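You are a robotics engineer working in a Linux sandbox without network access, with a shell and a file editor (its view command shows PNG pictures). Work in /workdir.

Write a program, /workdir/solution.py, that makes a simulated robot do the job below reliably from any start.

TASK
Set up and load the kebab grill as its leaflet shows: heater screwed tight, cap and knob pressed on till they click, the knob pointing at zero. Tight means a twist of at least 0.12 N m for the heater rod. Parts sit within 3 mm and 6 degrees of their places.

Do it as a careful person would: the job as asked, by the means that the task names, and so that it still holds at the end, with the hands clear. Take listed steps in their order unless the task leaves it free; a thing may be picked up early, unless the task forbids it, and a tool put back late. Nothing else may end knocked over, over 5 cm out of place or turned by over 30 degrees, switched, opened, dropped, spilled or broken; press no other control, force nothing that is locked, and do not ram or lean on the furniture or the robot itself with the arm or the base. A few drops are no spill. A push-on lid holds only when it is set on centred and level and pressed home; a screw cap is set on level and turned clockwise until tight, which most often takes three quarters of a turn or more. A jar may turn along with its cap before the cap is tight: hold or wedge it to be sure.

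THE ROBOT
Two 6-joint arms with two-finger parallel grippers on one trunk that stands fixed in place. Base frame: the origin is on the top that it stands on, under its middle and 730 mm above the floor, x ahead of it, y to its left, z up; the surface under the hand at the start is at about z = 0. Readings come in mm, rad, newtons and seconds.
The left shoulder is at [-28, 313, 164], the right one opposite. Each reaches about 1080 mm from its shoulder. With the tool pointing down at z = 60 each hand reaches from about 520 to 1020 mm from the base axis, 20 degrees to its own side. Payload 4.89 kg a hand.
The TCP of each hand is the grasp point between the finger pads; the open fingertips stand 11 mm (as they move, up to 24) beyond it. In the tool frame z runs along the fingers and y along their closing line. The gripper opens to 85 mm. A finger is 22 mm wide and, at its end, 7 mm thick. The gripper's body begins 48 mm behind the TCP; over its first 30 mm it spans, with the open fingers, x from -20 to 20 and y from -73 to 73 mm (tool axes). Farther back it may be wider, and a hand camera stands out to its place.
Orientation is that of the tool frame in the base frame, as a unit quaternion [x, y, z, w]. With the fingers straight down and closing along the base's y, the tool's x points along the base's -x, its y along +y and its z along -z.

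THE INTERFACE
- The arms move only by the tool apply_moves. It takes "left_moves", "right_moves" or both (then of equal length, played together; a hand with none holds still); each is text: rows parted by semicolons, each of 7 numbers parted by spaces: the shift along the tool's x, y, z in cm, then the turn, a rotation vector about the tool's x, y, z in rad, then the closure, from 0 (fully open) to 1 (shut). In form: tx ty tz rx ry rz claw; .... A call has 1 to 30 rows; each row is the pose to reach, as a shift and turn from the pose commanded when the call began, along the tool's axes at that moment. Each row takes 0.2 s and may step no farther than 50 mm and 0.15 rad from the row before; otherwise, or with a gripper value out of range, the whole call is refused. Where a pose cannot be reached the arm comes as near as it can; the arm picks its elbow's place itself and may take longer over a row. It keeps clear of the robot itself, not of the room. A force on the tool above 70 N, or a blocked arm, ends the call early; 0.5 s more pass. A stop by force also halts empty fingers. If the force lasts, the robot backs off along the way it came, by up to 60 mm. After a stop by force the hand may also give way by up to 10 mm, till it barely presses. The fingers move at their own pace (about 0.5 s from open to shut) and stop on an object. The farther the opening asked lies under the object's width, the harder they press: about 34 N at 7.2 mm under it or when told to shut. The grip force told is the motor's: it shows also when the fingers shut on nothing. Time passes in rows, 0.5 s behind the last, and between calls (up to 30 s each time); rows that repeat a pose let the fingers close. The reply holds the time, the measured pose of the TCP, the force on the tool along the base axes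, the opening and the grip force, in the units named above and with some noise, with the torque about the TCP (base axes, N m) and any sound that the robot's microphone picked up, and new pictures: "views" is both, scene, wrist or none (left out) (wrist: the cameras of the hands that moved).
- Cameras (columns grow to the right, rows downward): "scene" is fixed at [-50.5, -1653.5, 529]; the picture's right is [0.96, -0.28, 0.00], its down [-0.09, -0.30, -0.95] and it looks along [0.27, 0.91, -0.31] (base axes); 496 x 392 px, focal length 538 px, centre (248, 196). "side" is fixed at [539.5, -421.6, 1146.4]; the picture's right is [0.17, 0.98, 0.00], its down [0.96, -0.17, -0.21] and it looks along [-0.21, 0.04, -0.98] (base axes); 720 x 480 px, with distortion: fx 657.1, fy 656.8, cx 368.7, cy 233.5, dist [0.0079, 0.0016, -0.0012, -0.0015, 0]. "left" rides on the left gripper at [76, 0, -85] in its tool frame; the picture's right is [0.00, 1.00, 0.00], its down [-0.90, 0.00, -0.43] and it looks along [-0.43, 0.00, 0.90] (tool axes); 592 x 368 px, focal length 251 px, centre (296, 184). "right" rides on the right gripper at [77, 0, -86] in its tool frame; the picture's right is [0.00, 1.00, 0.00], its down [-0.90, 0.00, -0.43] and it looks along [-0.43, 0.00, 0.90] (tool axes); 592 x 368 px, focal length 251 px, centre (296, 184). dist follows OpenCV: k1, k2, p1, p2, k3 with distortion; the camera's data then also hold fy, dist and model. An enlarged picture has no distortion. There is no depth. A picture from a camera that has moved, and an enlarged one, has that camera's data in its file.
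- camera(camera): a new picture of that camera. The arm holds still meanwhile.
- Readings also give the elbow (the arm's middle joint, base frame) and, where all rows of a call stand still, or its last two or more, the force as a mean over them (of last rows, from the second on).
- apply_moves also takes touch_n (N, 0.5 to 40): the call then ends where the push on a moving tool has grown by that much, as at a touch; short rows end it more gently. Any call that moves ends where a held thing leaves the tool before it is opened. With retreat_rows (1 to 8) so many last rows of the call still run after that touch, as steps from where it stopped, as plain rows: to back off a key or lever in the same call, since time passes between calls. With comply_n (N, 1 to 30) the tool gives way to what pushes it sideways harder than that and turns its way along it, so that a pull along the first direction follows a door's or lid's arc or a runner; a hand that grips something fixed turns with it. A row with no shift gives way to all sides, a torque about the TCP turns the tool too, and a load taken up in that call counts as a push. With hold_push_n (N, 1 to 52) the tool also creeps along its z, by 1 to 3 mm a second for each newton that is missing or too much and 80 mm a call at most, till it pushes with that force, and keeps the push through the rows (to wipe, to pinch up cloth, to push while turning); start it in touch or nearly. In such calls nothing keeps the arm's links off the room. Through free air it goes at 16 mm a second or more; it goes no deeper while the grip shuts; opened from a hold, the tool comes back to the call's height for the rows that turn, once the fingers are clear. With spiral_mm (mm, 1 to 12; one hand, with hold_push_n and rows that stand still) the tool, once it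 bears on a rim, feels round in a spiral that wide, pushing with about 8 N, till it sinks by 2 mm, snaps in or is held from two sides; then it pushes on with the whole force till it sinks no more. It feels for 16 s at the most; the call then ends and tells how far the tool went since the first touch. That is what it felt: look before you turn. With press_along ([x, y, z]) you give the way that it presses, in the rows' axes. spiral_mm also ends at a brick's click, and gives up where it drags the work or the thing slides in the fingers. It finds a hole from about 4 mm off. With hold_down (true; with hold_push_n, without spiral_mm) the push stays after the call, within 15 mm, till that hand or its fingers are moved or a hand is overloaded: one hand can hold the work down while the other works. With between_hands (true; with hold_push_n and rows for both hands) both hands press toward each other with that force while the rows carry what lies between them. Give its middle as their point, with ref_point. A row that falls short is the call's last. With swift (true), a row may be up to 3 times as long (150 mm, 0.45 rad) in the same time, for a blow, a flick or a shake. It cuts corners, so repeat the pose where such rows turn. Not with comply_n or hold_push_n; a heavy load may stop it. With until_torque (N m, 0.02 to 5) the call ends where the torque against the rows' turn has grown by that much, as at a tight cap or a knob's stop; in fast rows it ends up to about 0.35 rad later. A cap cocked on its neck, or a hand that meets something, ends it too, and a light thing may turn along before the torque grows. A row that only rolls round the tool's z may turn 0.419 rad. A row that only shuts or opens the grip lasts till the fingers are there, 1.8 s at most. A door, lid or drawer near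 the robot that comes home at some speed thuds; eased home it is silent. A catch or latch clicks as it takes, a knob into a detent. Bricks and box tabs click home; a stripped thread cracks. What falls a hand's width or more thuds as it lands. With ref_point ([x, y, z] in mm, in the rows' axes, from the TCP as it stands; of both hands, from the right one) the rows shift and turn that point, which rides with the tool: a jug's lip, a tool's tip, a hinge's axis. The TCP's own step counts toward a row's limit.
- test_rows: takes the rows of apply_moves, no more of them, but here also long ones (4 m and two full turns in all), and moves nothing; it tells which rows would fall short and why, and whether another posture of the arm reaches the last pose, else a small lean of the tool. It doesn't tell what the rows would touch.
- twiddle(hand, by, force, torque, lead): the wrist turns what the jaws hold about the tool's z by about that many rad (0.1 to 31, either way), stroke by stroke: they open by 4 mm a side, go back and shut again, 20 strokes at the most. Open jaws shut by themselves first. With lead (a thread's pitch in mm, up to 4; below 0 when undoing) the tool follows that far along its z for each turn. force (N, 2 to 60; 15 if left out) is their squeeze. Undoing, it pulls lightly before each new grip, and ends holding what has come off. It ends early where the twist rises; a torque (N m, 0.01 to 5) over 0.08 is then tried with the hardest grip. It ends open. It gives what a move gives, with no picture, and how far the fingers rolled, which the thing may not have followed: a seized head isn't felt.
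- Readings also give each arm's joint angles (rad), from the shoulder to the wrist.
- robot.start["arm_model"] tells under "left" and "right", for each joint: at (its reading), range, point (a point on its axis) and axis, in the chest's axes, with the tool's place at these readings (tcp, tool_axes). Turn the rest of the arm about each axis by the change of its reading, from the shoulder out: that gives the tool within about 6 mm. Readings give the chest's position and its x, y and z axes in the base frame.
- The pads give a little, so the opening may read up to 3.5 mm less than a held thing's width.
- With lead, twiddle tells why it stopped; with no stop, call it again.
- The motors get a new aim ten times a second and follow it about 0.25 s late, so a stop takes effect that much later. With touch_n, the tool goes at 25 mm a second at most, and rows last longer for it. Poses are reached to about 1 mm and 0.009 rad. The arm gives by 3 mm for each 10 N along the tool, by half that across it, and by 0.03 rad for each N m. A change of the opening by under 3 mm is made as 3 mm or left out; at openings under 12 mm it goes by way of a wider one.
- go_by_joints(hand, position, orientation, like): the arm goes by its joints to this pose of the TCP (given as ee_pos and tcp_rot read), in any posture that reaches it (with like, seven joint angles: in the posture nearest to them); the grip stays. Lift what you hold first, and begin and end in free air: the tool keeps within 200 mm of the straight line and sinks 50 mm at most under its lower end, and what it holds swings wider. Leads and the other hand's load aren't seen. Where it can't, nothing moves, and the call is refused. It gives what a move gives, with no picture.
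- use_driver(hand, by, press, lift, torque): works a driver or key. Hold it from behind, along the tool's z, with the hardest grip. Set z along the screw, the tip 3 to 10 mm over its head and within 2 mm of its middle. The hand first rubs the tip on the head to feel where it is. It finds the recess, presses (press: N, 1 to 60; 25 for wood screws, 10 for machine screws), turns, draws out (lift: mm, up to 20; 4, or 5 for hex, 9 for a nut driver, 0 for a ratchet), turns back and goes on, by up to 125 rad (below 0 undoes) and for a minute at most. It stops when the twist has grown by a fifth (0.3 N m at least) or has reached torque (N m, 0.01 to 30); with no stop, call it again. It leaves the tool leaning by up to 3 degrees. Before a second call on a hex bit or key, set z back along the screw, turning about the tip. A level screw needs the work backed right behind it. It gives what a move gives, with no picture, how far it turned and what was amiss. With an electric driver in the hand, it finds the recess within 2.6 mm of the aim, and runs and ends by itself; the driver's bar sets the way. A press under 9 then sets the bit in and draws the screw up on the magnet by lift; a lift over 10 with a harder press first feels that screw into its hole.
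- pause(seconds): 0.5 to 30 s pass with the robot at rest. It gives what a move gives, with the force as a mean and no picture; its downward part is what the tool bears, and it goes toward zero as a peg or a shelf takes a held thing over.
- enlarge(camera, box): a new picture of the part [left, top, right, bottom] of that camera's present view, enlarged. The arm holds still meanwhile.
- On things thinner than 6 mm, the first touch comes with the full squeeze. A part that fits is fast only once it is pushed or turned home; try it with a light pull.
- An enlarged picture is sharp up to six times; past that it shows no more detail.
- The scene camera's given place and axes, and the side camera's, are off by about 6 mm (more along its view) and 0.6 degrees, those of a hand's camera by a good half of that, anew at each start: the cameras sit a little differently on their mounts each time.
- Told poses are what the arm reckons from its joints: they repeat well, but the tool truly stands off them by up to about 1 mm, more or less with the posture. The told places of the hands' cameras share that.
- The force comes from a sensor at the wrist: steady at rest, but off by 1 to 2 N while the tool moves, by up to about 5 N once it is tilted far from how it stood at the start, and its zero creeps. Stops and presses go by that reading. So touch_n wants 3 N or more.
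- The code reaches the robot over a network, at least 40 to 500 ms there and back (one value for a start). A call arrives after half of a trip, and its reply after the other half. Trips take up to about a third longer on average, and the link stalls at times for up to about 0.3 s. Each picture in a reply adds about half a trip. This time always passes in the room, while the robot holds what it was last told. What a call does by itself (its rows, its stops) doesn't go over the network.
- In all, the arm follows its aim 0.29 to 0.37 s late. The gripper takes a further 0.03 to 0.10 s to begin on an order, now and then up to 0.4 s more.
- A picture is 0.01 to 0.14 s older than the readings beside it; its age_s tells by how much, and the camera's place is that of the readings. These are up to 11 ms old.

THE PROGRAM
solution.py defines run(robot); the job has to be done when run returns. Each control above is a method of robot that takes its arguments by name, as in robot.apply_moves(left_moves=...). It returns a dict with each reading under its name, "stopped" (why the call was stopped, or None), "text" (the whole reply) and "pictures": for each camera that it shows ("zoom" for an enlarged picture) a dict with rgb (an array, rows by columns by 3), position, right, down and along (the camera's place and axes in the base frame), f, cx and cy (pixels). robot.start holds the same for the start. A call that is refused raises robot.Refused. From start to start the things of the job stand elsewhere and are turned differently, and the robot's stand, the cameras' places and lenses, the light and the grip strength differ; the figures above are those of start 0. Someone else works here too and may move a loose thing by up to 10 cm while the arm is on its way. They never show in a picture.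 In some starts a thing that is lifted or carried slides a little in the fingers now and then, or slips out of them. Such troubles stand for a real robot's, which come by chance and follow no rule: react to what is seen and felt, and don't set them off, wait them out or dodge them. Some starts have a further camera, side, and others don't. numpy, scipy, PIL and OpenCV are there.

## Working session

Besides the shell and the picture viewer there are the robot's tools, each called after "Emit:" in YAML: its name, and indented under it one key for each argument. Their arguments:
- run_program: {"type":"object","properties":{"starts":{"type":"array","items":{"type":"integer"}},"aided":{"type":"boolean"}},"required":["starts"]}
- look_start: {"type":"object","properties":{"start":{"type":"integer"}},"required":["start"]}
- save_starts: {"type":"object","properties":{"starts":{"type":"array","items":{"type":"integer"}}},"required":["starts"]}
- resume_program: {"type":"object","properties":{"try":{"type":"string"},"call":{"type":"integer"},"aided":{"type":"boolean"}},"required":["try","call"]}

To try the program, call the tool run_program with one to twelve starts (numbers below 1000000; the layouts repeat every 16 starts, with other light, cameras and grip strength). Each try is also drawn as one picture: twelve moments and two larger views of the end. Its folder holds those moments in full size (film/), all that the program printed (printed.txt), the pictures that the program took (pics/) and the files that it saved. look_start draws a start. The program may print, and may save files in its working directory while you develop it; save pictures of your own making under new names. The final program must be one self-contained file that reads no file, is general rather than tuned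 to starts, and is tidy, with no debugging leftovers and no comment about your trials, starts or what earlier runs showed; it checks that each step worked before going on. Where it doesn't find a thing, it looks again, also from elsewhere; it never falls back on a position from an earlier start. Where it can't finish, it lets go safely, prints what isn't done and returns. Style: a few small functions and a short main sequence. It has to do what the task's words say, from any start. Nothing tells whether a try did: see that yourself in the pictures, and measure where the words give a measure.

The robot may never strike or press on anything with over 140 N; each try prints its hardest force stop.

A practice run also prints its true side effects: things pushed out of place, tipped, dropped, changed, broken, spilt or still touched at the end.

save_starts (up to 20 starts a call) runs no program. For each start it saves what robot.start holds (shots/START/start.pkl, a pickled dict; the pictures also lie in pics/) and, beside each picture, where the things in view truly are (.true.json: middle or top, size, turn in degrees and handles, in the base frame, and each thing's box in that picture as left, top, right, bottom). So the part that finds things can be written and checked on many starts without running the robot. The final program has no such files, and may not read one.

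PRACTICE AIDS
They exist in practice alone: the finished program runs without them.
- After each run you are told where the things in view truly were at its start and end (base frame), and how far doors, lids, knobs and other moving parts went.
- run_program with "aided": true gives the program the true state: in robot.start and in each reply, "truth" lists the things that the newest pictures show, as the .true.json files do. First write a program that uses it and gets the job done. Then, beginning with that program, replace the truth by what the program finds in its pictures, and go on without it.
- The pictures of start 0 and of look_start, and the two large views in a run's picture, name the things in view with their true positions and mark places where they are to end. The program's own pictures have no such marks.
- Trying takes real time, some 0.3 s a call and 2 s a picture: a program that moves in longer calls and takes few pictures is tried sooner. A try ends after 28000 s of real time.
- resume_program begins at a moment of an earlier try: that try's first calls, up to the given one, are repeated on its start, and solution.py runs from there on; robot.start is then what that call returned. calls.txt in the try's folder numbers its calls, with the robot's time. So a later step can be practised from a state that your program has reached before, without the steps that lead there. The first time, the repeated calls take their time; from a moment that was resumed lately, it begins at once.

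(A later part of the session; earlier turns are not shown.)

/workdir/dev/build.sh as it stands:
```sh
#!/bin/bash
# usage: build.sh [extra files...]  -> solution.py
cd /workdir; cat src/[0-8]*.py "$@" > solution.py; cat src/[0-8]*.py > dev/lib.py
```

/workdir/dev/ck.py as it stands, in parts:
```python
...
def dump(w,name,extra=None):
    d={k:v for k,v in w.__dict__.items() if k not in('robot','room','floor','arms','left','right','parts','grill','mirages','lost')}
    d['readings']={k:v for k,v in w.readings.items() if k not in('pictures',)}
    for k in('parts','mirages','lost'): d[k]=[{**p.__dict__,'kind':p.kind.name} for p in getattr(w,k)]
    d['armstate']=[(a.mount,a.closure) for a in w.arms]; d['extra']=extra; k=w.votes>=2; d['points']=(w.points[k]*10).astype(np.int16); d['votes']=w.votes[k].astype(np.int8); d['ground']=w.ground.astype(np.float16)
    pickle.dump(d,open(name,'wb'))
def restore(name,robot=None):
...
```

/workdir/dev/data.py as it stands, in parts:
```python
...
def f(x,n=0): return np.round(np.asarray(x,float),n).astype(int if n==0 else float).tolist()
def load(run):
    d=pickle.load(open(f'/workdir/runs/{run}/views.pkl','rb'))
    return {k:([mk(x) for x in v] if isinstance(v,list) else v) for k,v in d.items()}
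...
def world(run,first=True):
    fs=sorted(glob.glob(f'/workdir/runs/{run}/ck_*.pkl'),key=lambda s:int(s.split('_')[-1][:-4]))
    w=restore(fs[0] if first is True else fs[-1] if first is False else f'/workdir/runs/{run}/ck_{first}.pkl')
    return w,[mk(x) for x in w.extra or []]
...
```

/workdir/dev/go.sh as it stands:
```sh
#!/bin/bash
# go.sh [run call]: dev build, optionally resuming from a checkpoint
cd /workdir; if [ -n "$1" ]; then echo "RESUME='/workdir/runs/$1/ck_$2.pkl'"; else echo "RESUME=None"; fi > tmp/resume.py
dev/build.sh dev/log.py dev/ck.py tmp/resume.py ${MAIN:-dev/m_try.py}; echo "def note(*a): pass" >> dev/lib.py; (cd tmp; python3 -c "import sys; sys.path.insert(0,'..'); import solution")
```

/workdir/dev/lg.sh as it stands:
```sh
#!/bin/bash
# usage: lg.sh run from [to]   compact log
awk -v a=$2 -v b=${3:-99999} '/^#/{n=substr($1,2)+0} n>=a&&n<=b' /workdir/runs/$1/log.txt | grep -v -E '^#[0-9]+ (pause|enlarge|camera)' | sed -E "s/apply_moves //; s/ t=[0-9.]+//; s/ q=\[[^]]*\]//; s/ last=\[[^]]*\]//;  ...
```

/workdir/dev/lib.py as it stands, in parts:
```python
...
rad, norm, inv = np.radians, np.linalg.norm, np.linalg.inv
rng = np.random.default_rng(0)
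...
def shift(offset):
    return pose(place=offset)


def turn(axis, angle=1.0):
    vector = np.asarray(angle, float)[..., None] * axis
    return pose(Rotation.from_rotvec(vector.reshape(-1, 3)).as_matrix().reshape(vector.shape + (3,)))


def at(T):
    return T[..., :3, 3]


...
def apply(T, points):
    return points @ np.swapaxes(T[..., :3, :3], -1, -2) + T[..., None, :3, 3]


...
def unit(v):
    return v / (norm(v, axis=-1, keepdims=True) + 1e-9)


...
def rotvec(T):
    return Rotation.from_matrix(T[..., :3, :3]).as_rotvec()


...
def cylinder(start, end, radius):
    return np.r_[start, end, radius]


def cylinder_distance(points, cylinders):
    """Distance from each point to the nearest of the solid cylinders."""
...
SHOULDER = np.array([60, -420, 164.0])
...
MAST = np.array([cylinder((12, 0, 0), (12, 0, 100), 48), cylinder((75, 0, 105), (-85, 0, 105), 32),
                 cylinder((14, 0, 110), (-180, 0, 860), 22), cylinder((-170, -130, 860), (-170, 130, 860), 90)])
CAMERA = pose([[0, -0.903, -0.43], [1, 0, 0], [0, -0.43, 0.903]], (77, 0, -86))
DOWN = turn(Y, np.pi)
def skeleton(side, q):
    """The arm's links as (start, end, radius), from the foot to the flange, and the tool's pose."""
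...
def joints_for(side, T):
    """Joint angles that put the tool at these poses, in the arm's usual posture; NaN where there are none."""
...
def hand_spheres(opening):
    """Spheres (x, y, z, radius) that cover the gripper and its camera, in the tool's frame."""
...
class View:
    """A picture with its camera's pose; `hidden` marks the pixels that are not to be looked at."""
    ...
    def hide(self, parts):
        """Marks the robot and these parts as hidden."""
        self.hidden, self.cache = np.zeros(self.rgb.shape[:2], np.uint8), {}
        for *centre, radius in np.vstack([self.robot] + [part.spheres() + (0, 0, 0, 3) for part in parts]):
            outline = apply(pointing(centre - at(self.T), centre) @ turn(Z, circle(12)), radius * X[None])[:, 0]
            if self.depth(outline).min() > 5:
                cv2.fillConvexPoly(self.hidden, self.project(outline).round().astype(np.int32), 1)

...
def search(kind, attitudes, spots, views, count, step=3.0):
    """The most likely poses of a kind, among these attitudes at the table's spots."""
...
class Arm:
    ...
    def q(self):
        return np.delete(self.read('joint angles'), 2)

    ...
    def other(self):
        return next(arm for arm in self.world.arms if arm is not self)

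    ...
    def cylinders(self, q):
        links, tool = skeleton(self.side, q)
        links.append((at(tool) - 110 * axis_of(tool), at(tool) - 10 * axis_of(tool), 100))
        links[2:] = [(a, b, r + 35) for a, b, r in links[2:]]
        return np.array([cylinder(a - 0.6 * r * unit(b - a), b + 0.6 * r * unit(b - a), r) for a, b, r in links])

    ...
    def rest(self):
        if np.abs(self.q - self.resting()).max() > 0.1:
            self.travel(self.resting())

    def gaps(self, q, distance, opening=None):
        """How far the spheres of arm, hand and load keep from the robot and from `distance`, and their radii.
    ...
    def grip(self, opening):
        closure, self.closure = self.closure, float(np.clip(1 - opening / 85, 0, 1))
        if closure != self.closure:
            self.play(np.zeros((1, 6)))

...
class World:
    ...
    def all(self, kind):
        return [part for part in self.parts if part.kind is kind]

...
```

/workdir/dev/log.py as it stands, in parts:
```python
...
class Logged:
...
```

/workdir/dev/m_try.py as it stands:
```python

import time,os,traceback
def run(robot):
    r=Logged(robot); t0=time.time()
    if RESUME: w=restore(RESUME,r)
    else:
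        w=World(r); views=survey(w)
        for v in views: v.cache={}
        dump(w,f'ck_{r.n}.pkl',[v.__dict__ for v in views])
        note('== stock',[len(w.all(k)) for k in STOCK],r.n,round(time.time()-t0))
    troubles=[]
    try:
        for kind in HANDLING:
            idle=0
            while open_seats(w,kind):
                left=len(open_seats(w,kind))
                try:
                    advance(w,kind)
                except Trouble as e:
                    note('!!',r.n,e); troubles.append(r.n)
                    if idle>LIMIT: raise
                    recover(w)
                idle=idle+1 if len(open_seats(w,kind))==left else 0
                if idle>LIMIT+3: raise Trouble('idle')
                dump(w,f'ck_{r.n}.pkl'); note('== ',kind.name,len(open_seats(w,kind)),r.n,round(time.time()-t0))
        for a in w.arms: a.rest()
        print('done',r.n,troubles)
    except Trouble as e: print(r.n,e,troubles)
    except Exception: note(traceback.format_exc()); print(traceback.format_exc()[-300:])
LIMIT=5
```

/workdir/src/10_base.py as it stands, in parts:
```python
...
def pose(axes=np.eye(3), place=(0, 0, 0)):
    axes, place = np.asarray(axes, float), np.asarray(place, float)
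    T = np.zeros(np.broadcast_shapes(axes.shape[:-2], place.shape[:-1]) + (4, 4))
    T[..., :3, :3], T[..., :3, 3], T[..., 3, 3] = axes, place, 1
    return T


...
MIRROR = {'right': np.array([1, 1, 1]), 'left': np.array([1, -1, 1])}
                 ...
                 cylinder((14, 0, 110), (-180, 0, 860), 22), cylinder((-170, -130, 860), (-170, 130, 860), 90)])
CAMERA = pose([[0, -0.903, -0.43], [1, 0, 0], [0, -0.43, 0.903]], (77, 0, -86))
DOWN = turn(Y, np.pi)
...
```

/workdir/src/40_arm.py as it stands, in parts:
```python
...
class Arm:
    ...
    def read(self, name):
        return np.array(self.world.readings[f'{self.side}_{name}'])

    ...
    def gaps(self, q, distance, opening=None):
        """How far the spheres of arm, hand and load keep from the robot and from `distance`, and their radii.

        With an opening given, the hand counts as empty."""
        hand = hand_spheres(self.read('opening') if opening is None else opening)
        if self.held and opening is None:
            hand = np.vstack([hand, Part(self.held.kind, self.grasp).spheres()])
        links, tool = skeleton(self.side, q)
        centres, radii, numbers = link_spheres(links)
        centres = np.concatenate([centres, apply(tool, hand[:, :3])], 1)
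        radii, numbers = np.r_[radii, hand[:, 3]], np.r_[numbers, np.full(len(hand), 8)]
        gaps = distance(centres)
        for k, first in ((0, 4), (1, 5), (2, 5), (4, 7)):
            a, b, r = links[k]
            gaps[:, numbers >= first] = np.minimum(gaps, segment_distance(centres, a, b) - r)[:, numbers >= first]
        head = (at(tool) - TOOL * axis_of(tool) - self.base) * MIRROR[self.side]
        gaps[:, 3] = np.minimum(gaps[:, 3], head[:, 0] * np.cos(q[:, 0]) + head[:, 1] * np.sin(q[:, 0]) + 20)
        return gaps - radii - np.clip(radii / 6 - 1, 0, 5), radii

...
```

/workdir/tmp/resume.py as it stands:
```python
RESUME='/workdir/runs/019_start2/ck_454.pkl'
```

View /workdir/tmp/m.png

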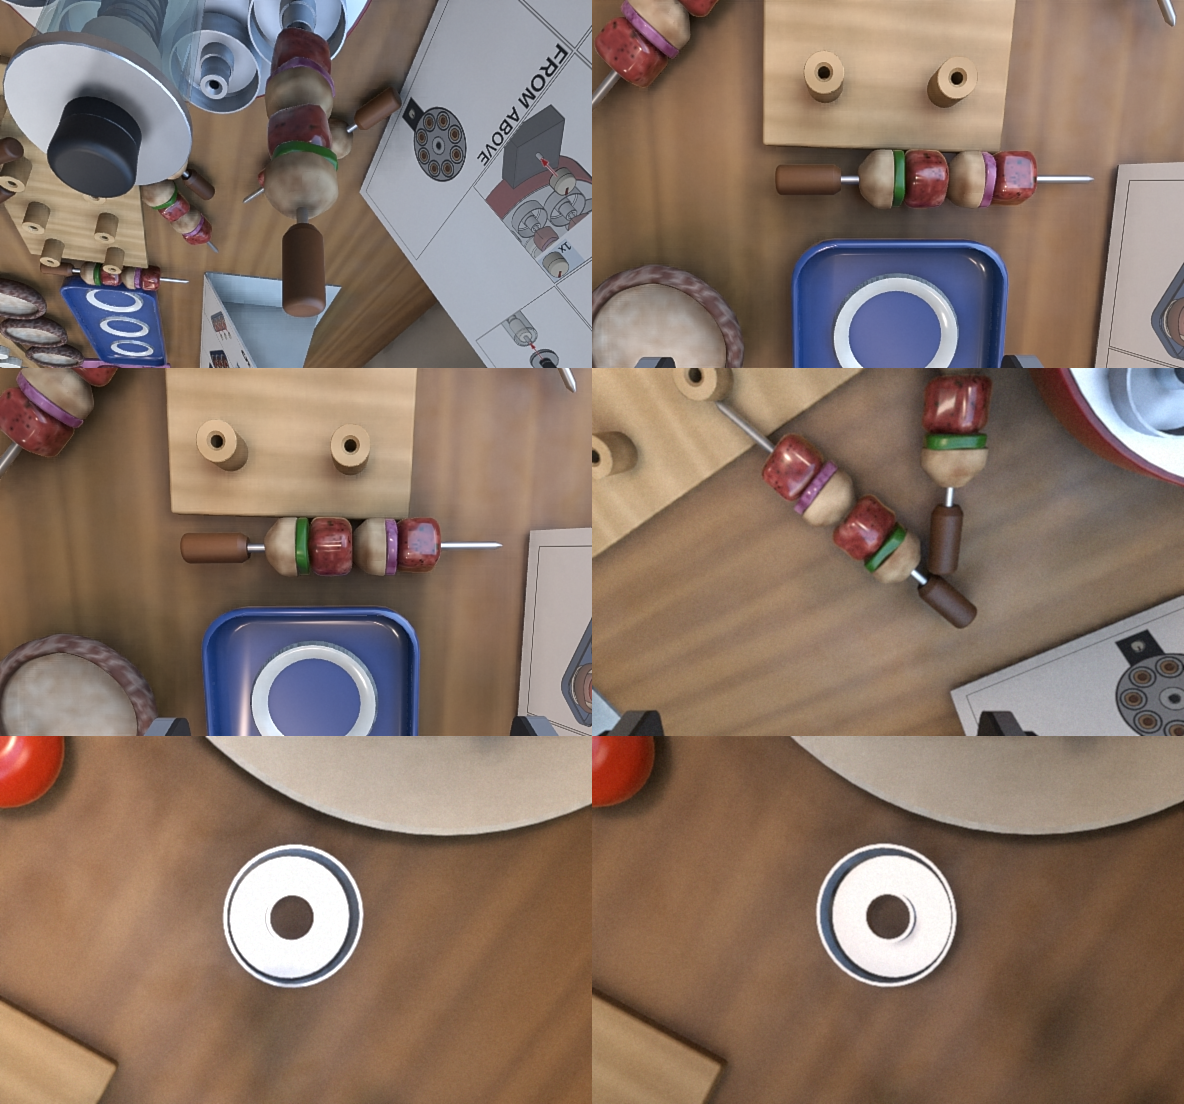

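```bash
cd /workdir && cat >> dev/data.py <<'E'
import re
def picfile(run,n):
    calls=[int(m[1]) for l in open(f'/workdir/runs/{run}/log.txt') if (m:=re.match(r'#(\d+) (enlarge|camera)',l))]
    fs=sorted(glob.glob(f'/workdir/runs/{run}/pics/*.png'),key=lambda s:int(s.split('/')[-1].split('_')[0]))
    fs=fs[len(fs)-len(calls):]
    return next(x for c,x in zip(calls,fs) if c>=n)
def img(run,n): return np.array(Image.open(picfile(run,n)).convert('RGB'))
def pic(run,n,w,side,opening=85):
    fn=picfile(run,n); j=json.load(open(fn[:-4]+'.json'))
    j['rgb']=img(run,n); arm=getattr(w,side)
    v=View(j,arm,np.zeros((0,4))); v.tool=v.told@inv(CAMERA); h=hand_spheres(opening)
    v.robot=np.c_[apply(v.tool,h[:,:3]),h[:,3]]; v.hide(()); return v
def before(run,n):
    ns=sorted(int(s.split('_')[-1][:-4]) for s in glob.glob(f'/workdir/runs/{run}/ck_*.pkl'))
    return world(run,max(k for k in ns if k<n))[0]
def qat(run,n):
    l=next(l for l in open(f'/workdir/runs/{run}/log.txt') if l.startswith(f'#{n} ')); return np.array(eval(re.search(r' q=(\[[^]]*\])',l)[1]))
E
W=300 dev/lg.sh 019_start2 405 428; W=300 dev/lg.sh 019_start2 768 772;  W=330 dev/lg.sh 019_start9 716 718; grep -h 'out of reach' runs/019*/log.txt | sed -E 's/.*\| //' | cut -c1-170; cat > tmp/a.py <<'E'
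import sys; sys.path.insert(0,'/workdir/dev')
from why import *
for run,n,side in (('019_start2',527,'left'),('019_start2',707,'left'),('019_start9',718,'right')):
    w=before(run,n); arm=getattr(w,side); q=qat(run,n)[None]; print(run,n,q)
    for name,s in (('base',cylinder(arm.other.base*(1,1,0),arm.other.base,70)[None]),('mast',MAST),('other',arm.other.cylinders(arm.other.q))):
        g=arm.gaps(q,lambda p:cylinder_distance(p,s),30)[0][0]; k=np.argsort(g)[:3]; print('  ',name,k,f(g[k],1))
E
python3 tmp/a.py
```

```text
#405 right  rows=19 p=[443.5,33.2,166.0] F=[0.1,-0.8,1.0] M=[0.1,-0.04,0.02] o=85.1 g=0.0
#408 right  rows=4 p=[496.4,62.5,164.2] F=[0.7,-1.0,1.7] M=[0.11,0.03,0.0] o=85.1 g=0.1
z 0.64
inspect cup [443.74,94.08,0.0] [0.0,0.0,1.0] 0.78 moved 5.9
leg 4.89 right [0.21,0.0,-0.98] 66.0
#411 right  rows=1 p=[496.3,62.5,164.2] F=[0.5,-0.8,1.3] M=[0.08,0.02,0.01] o=66.3 g=0.1
#412 right  rows=12 p=[440.0,94.3,105.2] F=[-0.2,-0.1,0.5] M=[0.02,-0.02,0.04] o=66.3 g=0.1
check cup 0.5 [-0.38,0.15,0.0]
#415 right {'touch_n': 6} rows=12 p=[440.8,94.4,50.0] F=[0.6,-0.3,0.3] M=[0.01,0.1,0.06] o=66.3 g=0.0
#416 right {'touch_n': 4} rows=10 p=[439.6,93.6,30.3] F=[0.7,-0.7,1.0] M=[0.08,0.12,0.05] o=66.3 g=0.1
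#417 right  rows=1 p=[439.6,93.6,30.3] F=[0.6,-0.7,1.1] M=[0.08,0.11,0.04] o=42.4 g=0.1
!! 417 the cup is not in the hand
#418 right  rows=1 p=[439.6,93.6,30.2] F=[0.6,-0.7,0.9] M=[0.1,0.1,0.06] o=60.4 g=0.1
#419 right  rows=7 p=[439.0,94.0,105.5] F=[0.1,0.0,0.6] M=[-0.03,0.06,0.02] o=60.4 g=0.0
==  cup 1 419 897
#420 right  rows=1 p=[439.4,93.9,105.4] F=[0.1,-0.1,0.3] M=[0.0,0.03,0.02] o=85.1 g=0.0
#421 right  rows=20 p=[390.0,63.3,277.3] F=[0.8,-0.8,1.0] M=[0.06,0.13,0.05] o=85.1 g=0.1
#424 right  rows=4 p=[443.5,33.3,277.8] F=[0.5,-0.7,0.8] M=[0.05,0.1,0.05] o=85.1 g=0.1
look_for cup [443.36,93.65,0.0] [(array([377.,105.,  8.]),array([ 0.15,-0.07, 0.99]),np.float64(0.7723365603726232))]
#427 right  rows=11 p=[378.7,42.7,166.5] F=[0.7,-0.6,1.7] M=[0.05,0.04,0.02] o=85.1 g=0.0
#768 left  rows=4 p=[187.1,-524.7,107.0] F=[0.8,-3.8,-0.9] M=[0.27,0.03,-0.33] o=22.8 g=0.1
check skewer 0.33 [0.35,-0.17,0.0]
#771 left {'touch_n': 6} rows=11 p=[187.2,-524.6,52.6] F=[0.7,-3.6,-1.0] M=[0.26,0.05,-0.31] o=22.8 g=0.0
#772 left {'touch_n': 4} rows=11 p=[187.3,-524.3,40.6] F=[0.5,-3.5,-1.1] M=[0.21,0.03,-0.29] o=22.8 g=0.0 | left hand out of reach,approached as far as the arm can: row 8 (row 8: the arm would meet the robot's body; short by 4.0 mm and 0.0 rad)
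!! 772 the fingers met something beside the skewer
#718 right  rows=4 p=[31.2,-621.3,164.0] F=[-0.1,0.4,-0.5] M=[-0.07,0.02,-0.02] o=85.1 g=0.0 | right hand out of reach,approached as far as the arm can: row 2 (row 2: the arm would meet the robot's body; short by 14.0 mm and 0.0 rad)
!! 718 the right arm was held up: None
left hand out of reach, approached as far as the arm can: row 7 (row 7: the arm would meet the robot's body; short by 4.0 mm and 0.0 rad)
left hand out of reach, approached as far as the arm can: row 8 (row 8: the arm would meet the robot's body; short by 4.0 mm and 0.0 rad)
left hand out of reach, approached as far as the arm can: row 8 (row 8: the arm would meet the robot's body; short by 4.0 mm and 0.0 rad)
right hand out of reach, approached as far as the arm can: row 2 (row 2: the arm would meet the robot's body; short by 14.0 mm and 0.0 rad)
019_start2 527 [[1.13 1.13 0.98 2.7  0.9  2.4 ]]
   base [56 57 53] [24.0, 28.6, 44.9]
   mast [11  9 30] [36.2, 47.8, 53.1]
   other [26 28 27] [-52.5, -51.0, -46.2]
019_start2 707 [[1.13 1.13 0.99 2.72 0.88 2.4 ]]
   base [56 57 53] [20.4, 24.6, 40.8]
   mast [11  9 30] [36.2, 47.8, 52.8]
   other [28 32 26] [-55.3, -53.7, -47.9]
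019_start9 718 [[-2.59 -0.82  2.48  1.46  1.48 -1.06]]
   base [55 57 54] [28.5, 31.3, 33.8]
   mast [55 57 54] [28.5, 31.3, 33.8]
   other [55 57 54] [28.5, 31.3, 33.8]
```

```bash
cd /workdir && cat > dev/m_x.py <<'E'
import re,pickle
def run(robot):
    r=Logged(robot); w=restore(RESUME,r); out=[]
    for side in ('left','right'):
        arm=getattr(w,side); arm.other.rest(); base=w.right.base
        for opening in (85,30):
            arm.grip(opening); n=0
            while n<45:
                a=rng.uniform(0.5,1.6) if side=='left' else rng.uniform(-1.6,1.6); d=np.array([np.cos(a),np.sin(a),0])
                R=turn(Z,rng.uniform(0,6.28))@turn(Y,rng.choice([0,0.3,0.6,0.85]))@turn(Z,rng.uniform(0,6.28))@DOWN
                z=rng.choice([30,60,120,260]); rs=np.arange(330,60,-10)
                Ts=shift(base*(1,1,0)+z*Z+np.outer(rs,d))@R; q=joints_for(side,Ts)
                k=np.flatnonzero(~np.isfinite(q).all(1)); k=k[0] if len(k) else len(q)
                if k<12: continue
                S=cylinder(base*(1,1,0),base,70)[None] if side=='left' else MAST
                c=arm.gaps(q[:k],lambda p:cylinder_distance(p,S),opening)[0].min(1)
                if c[0]<45 or c.min()>0: continue
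                via=[shift(250*Z)@Ts[0]]; steps=inv(arm.T)@np.array(via+list(Ts[:k])); n+=1
                text=';'.join(' '.join(f'{v:.4f}' for v in (*row,arm.closure)) for row in np.c_[at(steps)/10,rotvec(steps)])
                try: t=robot.test_rows(**{side+'_moves':text})['text']
                except robot.Refused as e: t='REFUSED '+str(e)
                out.append((side,opening,q[:k],arm.other.q,t))
    pickle.dump(out,open('probe.pkl','wb'))
E
MAIN=dev/m_x.py dev/go.sh 019_start2 454
```

```text
(no output)
```

Emit:
resume_program:
  try: "019_start2"
  call: 454

```text
start 2: the program ran to its end; ended at 1248 s after 186 calls; force stops 0; side effects: none; picture: runs/026_start2/film.png
truly, at the start (base frame, mm): grill base middle [343.0, -395.0, 38.0], turned -90.0 degrees; drip cup middle [527.0, -42.0, 9.0], turned -68.0 degrees; lamb skewer middle [403.0, -654.0, 15.0], turned -58.0 degrees; drip cup middle [318.0, -211.0, 19.0], turned 171.0 degrees; lamb skewer middle [352.0, -853.0, 15.0], turned 175.0 degrees; drip cup middle [163.0, -201.0, 9.0], turned -67.0 degrees; lamb skewer middle [227.0, -607.0, 29.0], turned 75.0 degrees; drip cup middle [73.0, -84.0, 9.0], turned 143.0 degrees; lamb skewer middle [148.0, -593.0, 15.0], turned -30.0 degrees; drip cup middle [237.0, -82.0, 19.0], turned 90.0 degrees; lamb skewer middle [401.0, -609.0, 15.0], turned -71.0 degrees; drip cup middle [444.0, 95.0, 9.0], turned 4.0 degrees; lamb skewer middle [153.0, -752.0, 15.0], turned -143.0 degrees; drip cup middle [181.0, 15.0, 14.0], turned 4.0 degrees; lamb skewer middle [163.0, -819.0, 15.0], turned 59.0 degrees; drip cup middle [313.0, -11.0, 19.0], turned 90.0 degrees
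truly, at the end (base frame, mm): grill base middle [344.0, -396.0, 38.0], turned -90.0 degrees; drip cup middle [405.0, -465.0, 59.0], turned -44.0 degrees; lamb skewer middle [403.0, -654.0, 15.0], turned -58.0 degrees; drip cup middle [445.0, -368.0, 59.0], turned 138.0 degrees; lamb skewer middle [352.0, -853.0, 15.0], turned 175.0 degrees; drip cup middle [444.0, -425.0, 59.0], turned 116.0 degrees; lamb skewer middle [227.0, -607.0, 29.0], turned 75.0 degrees; drip cup middle [348.0, -464.0, 59.0], turned 41.0 degrees; lamb skewer middle [148.0, -593.0, 15.0], turned -30.0 degrees; drip cup middle [405.0, -328.0, 59.0], turned -2.0 degrees; lamb skewer middle [401.0, -609.0, 15.0], turned -71.0 degrees; drip cup middle [308.0, -424.0, 59.0], turned 51.0 degrees; lamb skewer middle [153.0, -752.0, 15.0], turned -143.0 degrees; drip cup middle [309.0, -368.0, 59.0], turned 171.0 degrees; lamb skewer middle [163.0, -819.0, 15.0], turned 59.0 degrees; drip cup middle [349.0, -327.0, 59.0], turned -48.0 degrees
```

```bash
cd /workdir && python3 - <<'E'
import pickle
o=pickle.load(open('runs/026_start2/probe.pkl','rb'))
for x in o[:3]+o[100:103]: print(x[0],len(x[2]),x[4][:600],'\n')
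E
```

```text
left 27 left hand would fall short: row 22, 23, 24, 25, 26, 27, 28 (row 22: the arm would meet the other arm; short by 9.0 mm and 0.0 rad; no clear posture reaches the last pose from here) 

left 27 left hand would fall short: row 26, 27, 28 (row 26: the arm would meet the robot's body; short by 9.0 mm and 0.0 rad; no clear posture reaches the last pose from here) 

left 27 left hand would fall short: row 20, 21, 22, 23, 24, 25, 26, 27, 28 (row 20: the arm would meet the robot's body; short by 4.0 mm and 0.0 rad; no clear posture reaches the last pose from here) 

right 20 right hand would fall short: row 1, 2, 3, 4, 5, 6, 7, 8, 9, 10, 11, 12, 13, 14, 15, 16, 17, 18, 19, 20, 21 (row 1: the arm can't take that pose from this posture; short by 426.0 mm and 0.768 rad; another posture of the arm reaches the last pose) 

right 21 right hand would fall short: row 1, 2, 3, 4, 5, 6, 7, 8, 9, 10, 11, 12, 13, 14, 15, 16, 17, 18, 19, 20, 21, 22 (row 1: the arm can't take that pose from this posture; short by 537.0 mm and 1.536 rad; no clear posture reaches the last pose from here) 

right 27 right hand would fall short: row 1, 2, 3, 4, 5, 6, 7, 8, 9, 10, 11, 12, 13, 14, 15, 16, 17, 18, 19, 20, 21, 22, 23, 24, 25, 26, 27, 28 (row 1: the arm can't take that pose from this posture; short by 464.0 mm and 0.82 rad; another posture of the arm reaches the last pose) 
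```

```bash
cd /workdir && cat > tmp/a.py <<'E'
import sys; sys.path.insert(0,'/workdir/dev')
from why import *
o=pickle.load(open('runs/026_start2/probe.pkl','rb')); base=SHOULDER
rows=[]
for side,op,q,oq,t in o:
    m=re.search(r'\(row (\d+): ([^;]*); short by ([\d.]+)',t)
    if not m: print(side,op,'free all the way'); continue
    k=int(m[1])-2
    if k<1 or 'meet' not in m[2]: continue
    T=skeleton(side,q[k])[1]; back=unit(at(skeleton(side,q[k-1])[1])-at(T))*float(m[3]); T=shift(back)@T
    h=hand_spheres(op); c=apply(T,h[:,:3]); g=cylinder_distance(c,cylinder(base*(1,1,0),base+10*Z,70)[None])-h[:,3]
    fing=g[np.r_[0:18,26:44]].min(); i=g.argmin()
    P=inv(T)@np.r_[base[:2],np.clip(c[i,2],0,164),1]
    rows.append((side,op,m[2][19:29],round(g.min()),round(fing),int(i),f(at(T)[2]),f(c[i,2]),f(P[:3])))
for r in sorted(rows,key=lambda r:(r[0],r[1],r[2],r[5])): 
    if 'robot' in r[2]: print(*r)
print([r[3] for r in rows if 'robot' not in r[2]])
E
python3 tmp/a.py
```

```text
right 85 free all the way
right 85 free all the way
left 30 the robot' 29 29 15 60 61 [20, 114, 61]
left 30 the robot' 24 54 22 30 100 [-95, 114, -70]
left 30 the robot' 37 37 26 60 56 [-69, -98, 65]
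left 30 the robot' 31 31 26 60 42 [-88, -18, 86]
left 30 the robot' 29 29 41 30 33 [21, -108, 70]
left 30 the robot' 24 26 47 30 51 [56, -112, 28]
left 30 the robot' 27 49 48 30 113 [57, -152, -49]
left 30 the robot' 28 91 48 30 74 [7, -167, -101]
left 30 the robot' 25 41 48 30 114 [37, -156, -38]
left 30 the robot' 3 56 48 60 111 [-49, -129, -87]
left 30 the robot' 19 77 48 120 149 [70, -131, -97]
left 30 the robot' 12 25 53 30 124 [-140, 3, -53]
left 30 the robot' 146 176 53 60 152 [-256, 100, -52]
left 30 the robot' 7 37 55 60 160 [84, 101, -100]
left 30 the robot' 17 50 55 30 113 [100, -106, -75]
left 85 the robot' 22 22 0 30 16 [-87, 37, 59]
left 85 the robot' 18 30 19 30 55 [-99, 101, -26]
left 85 the robot' 32 32 26 30 47 [-67, -83, 87]
left 85 the robot' 11 11 34 120 87 [82, -45, 47]
left 85 the robot' 37 37 34 60 71 [85, -94, 70]
left 85 the robot' 20 36 45 30 97 [-98, -109, -39]
left 85 the robot' 31 35 45 30 84 [-2, -167, 10]
left 85 the robot' 113 117 47 30 93 [71, -230, 41]
left 85 the robot' 22 68 48 30 89 [-20, -164, -121]
left 85 the robot' 5 38 48 60 132 [-20, -153, -95]
left 85 the robot' 2 28 49 60 122 [-16, -153, -62]
left 85 the robot' 7 33 49 60 130 [54, -143, -66]
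left 85 the robot' 10 95 54 120 188 [-136, -38, -127]
left 85 the robot' 26 104 55 30 67 [138, -102, -127]
right 30 the robot' 115 115 8 260 243 [164, 95, 78]
right 30 the robot' 84 84 8 260 245 [93, 94, 111]
right 30 the robot' 30 30 8 60 61 [62, 60, 97]
right 30 the robot' 34 34 8 60 54 [79, 8, 99]
right 30 the robot' 102 128 22 120 202 [137, 178, -27]
right 30 the robot' 30 30 26 60 49 [-80, -72, 71]
right 30 the robot' 32 32 26 30 25 [-56, -91, 79]
right 30 the robot' 29 29 34 60 62 [103, -30, 54]
right 30 the robot' 88 88 34 260 234 [128, -45, 115]
right 30 the robot' 36 36 38 30 34 [-20, -106, 84]
right 30 the robot' 72 86 53 120 221 [-175, 42, -8]
right 30 the robot' 18 51 55 30 139 [166, -45, -41]
right 30 the robot' 112 150 55 260 299 [229, -26, 3]
right 85 the robot' 87 87 8 260 253 [100, 114, 96]
right 85 the robot' 32 32 12 60 86 [-14, 140, 58]
right 85 the robot' 56 80 23 120 182 [35, 203, -44]
right 85 the robot' 36 36 26 60 72 [-71, -111, 68]
right 85 the robot' 108 108 38 260 250 [-49, -215, 47]
right 85 the robot' 98 98 41 260 241 [78, -184, 67]
right 85 the robot' 86 118 48 120 185 [88, -213, -92]
right 85 the robot' 79 132 53 30 93 [-214, -11, -78]
right 85 the robot' 102 138 53 120 204 [-201, 115, -91]
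right 85 the robot' 49 70 55 120 222 [151, -77, -10]
[9, 9, 36, 13, 2, 9, 10, 7, 5, -7, -5, 2, 65, 19, 4, 12, 17, 5, 8, -3, 6, 8, 7, 9, 7, 8, 5, 17, 6, 10, 9, 11, 2, 13, 11, 12, 7, 6, 9, -2, -6, 6, 11, 9]
```

```bash
cd /workdir && python3 - <<'E'
def sub(f,a,b):
    s=open(f).read(); assert s.count(a)==1,(f,a,s.count(a)); open(f,'w').write(s.replace(a,b))
sub('src/10_base.py',"CAMERA = pose(","FEET = np.array([cylinder(SHOULDER * m * (1, 1, 0), SHOULDER * m - 76 * Z, 102) for m in MIRROR.values()])\nCAMERA = pose(")
sub('src/40_arm.py',"""        for k, first in ((0, 4), (1, 5), (2, 5), (4, 7)):
""","""        gaps[:, numbers >= 4] = np.minimum(gaps, cylinder_distance(centres, FEET))[:, numbers >= 4]
        for k, first in ((0, 4), (1, 5), (2, 5), (4, 7)):
""")
E
dev/go.sh; cat > tmp/a.py <<'E'
import sys; sys.path.insert(0,'/workdir/dev')
from why import *
o=pickle.load(open('runs/026_start2/probe.pkl','rb')); w=before('019_start2',455)
out=[]
for side,op,q,oq,t in o:
    m=re.search(r'\(row (\d+): ([^;]*); short by ([\d.]+)',t)
    if not m: continue
    k=int(m[1])-2
    if k<1 or 'robot' not in m[2] and side=='left' or 'meet' not in m[2]: continue
    T=skeleton(side,q[k])[1]; back=unit(at(skeleton(side,q[k-1])[1])-at(T))*float(m[3]); T=shift(back)@T
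    arm=getattr(w,side); qq=joints_for(side,T)[None]
    S=np.vstack([MAST,arm.other.cylinders(oq)[:2]])
    g=arm.gaps(qq,lambda p:cylinder_distance(p,S),op)[0][0]; i=g.argmin()
    out.append((side,int(i),round(g.min()),int(m[3][:-2]),m[2][19:25]))
print(sorted(out))
for run,n,side in (('019_start2',527,'left'),('019_start9',718,'right')):
    print(getattr(w,side).gaps(qat(run,n)[None],lambda p:cylinder_distance(p,MAST),30)[0].min())
E
python3 tmp/a.py
```

```text
[('left', 11, -10, 5, 'the ro'), ('left', 11, -6, 5, 'the ro'), ('left', 27, -32, 6, 'the ro'), ('left', 27, -31, 4, 'the ro'), ('left', 34, -10, 11, 'the ro'), ('left', 34, -7, 6, 'the ro'), ('left', 49, -3, 11, 'the ro'), ('left', 53, -15, 11, 'the ro'), ('left', 55, -14, 11, 'the ro'), ('left', 57, -6, 8, 'the ro'), ('left', 60, -1, 13, 'the ro'), ('left', 60, 0, 6, 'the ro'), ('left', 60, 5, 6, 'the ro'), ('left', 68, 5, 4, 'the ro'), ('left', 75, -3, 10, 'the ro'), ('left', 78, -9, 4, 'the ro'), ('left', 78, -8, 6, 'the ro'), ('left', 79, -2, 8, 'the ro'), ('left', 80, -2, 11, 'the ro'), ('left', 81, -15, 6, 'the ro'), ('left', 81, -9, 7, 'the ro'), ('left', 82, -12, 6, 'the ro'), ('left', 82, -5, 10, 'the ro'), ('left', 83, -15, 5, 'the ro'), ('left', 83, -9, 12, 'the ro'), ('left', 83, -6, 11, 'the ro'), ('left', 83, -4, 8, 'the ro'), ('left', 89, -10, 9, 'the ro'), ('left', 89, -9, 10, 'the ro'), ('right', 11, 22, 12, 'the ro'), ('right', 34, 20, 13, 'the ro'), ('right', 38, 25, 9, 'the ro'), ('right', 42, -2, 10, 'the ro'), ('right', 42, 2, 7, 'the ro'), ('right', 42, 18, 11, 'the ro'), ('right', 46, 0, 10, 'the ro'), ('right', 57, 12, 12, 'the ro'), ('right', 57, 17, 6, 'the ro'), ('right', 60, -2, 8, 'the ro'), ('right', 60, 0, 13, 'the ro'), ('right', 60, 4, 8, 'the ro'), ('right', 68, -3, 10, 'the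 ro'), ('right', 68, 17, 4, 'the ro'), ('right', 68, 20, 8, 'the ro'), ('right', 68, 23, 10, 'the ro'), ('right', 72, 4, 7, 'the ro'), ('right', 79, 19, 5, 'the ro'), ('right', 83, 8, 9, 'the ro'), ('right', 87, 8, 5, 'the ro'), ('right', 89, 1, 9, 'the ro'), ('right', 89, 5, 4, 'the ro'), ('right', 89, 6, 4, 'the ro')]
-8.028388366708375
28.519231764464948
```

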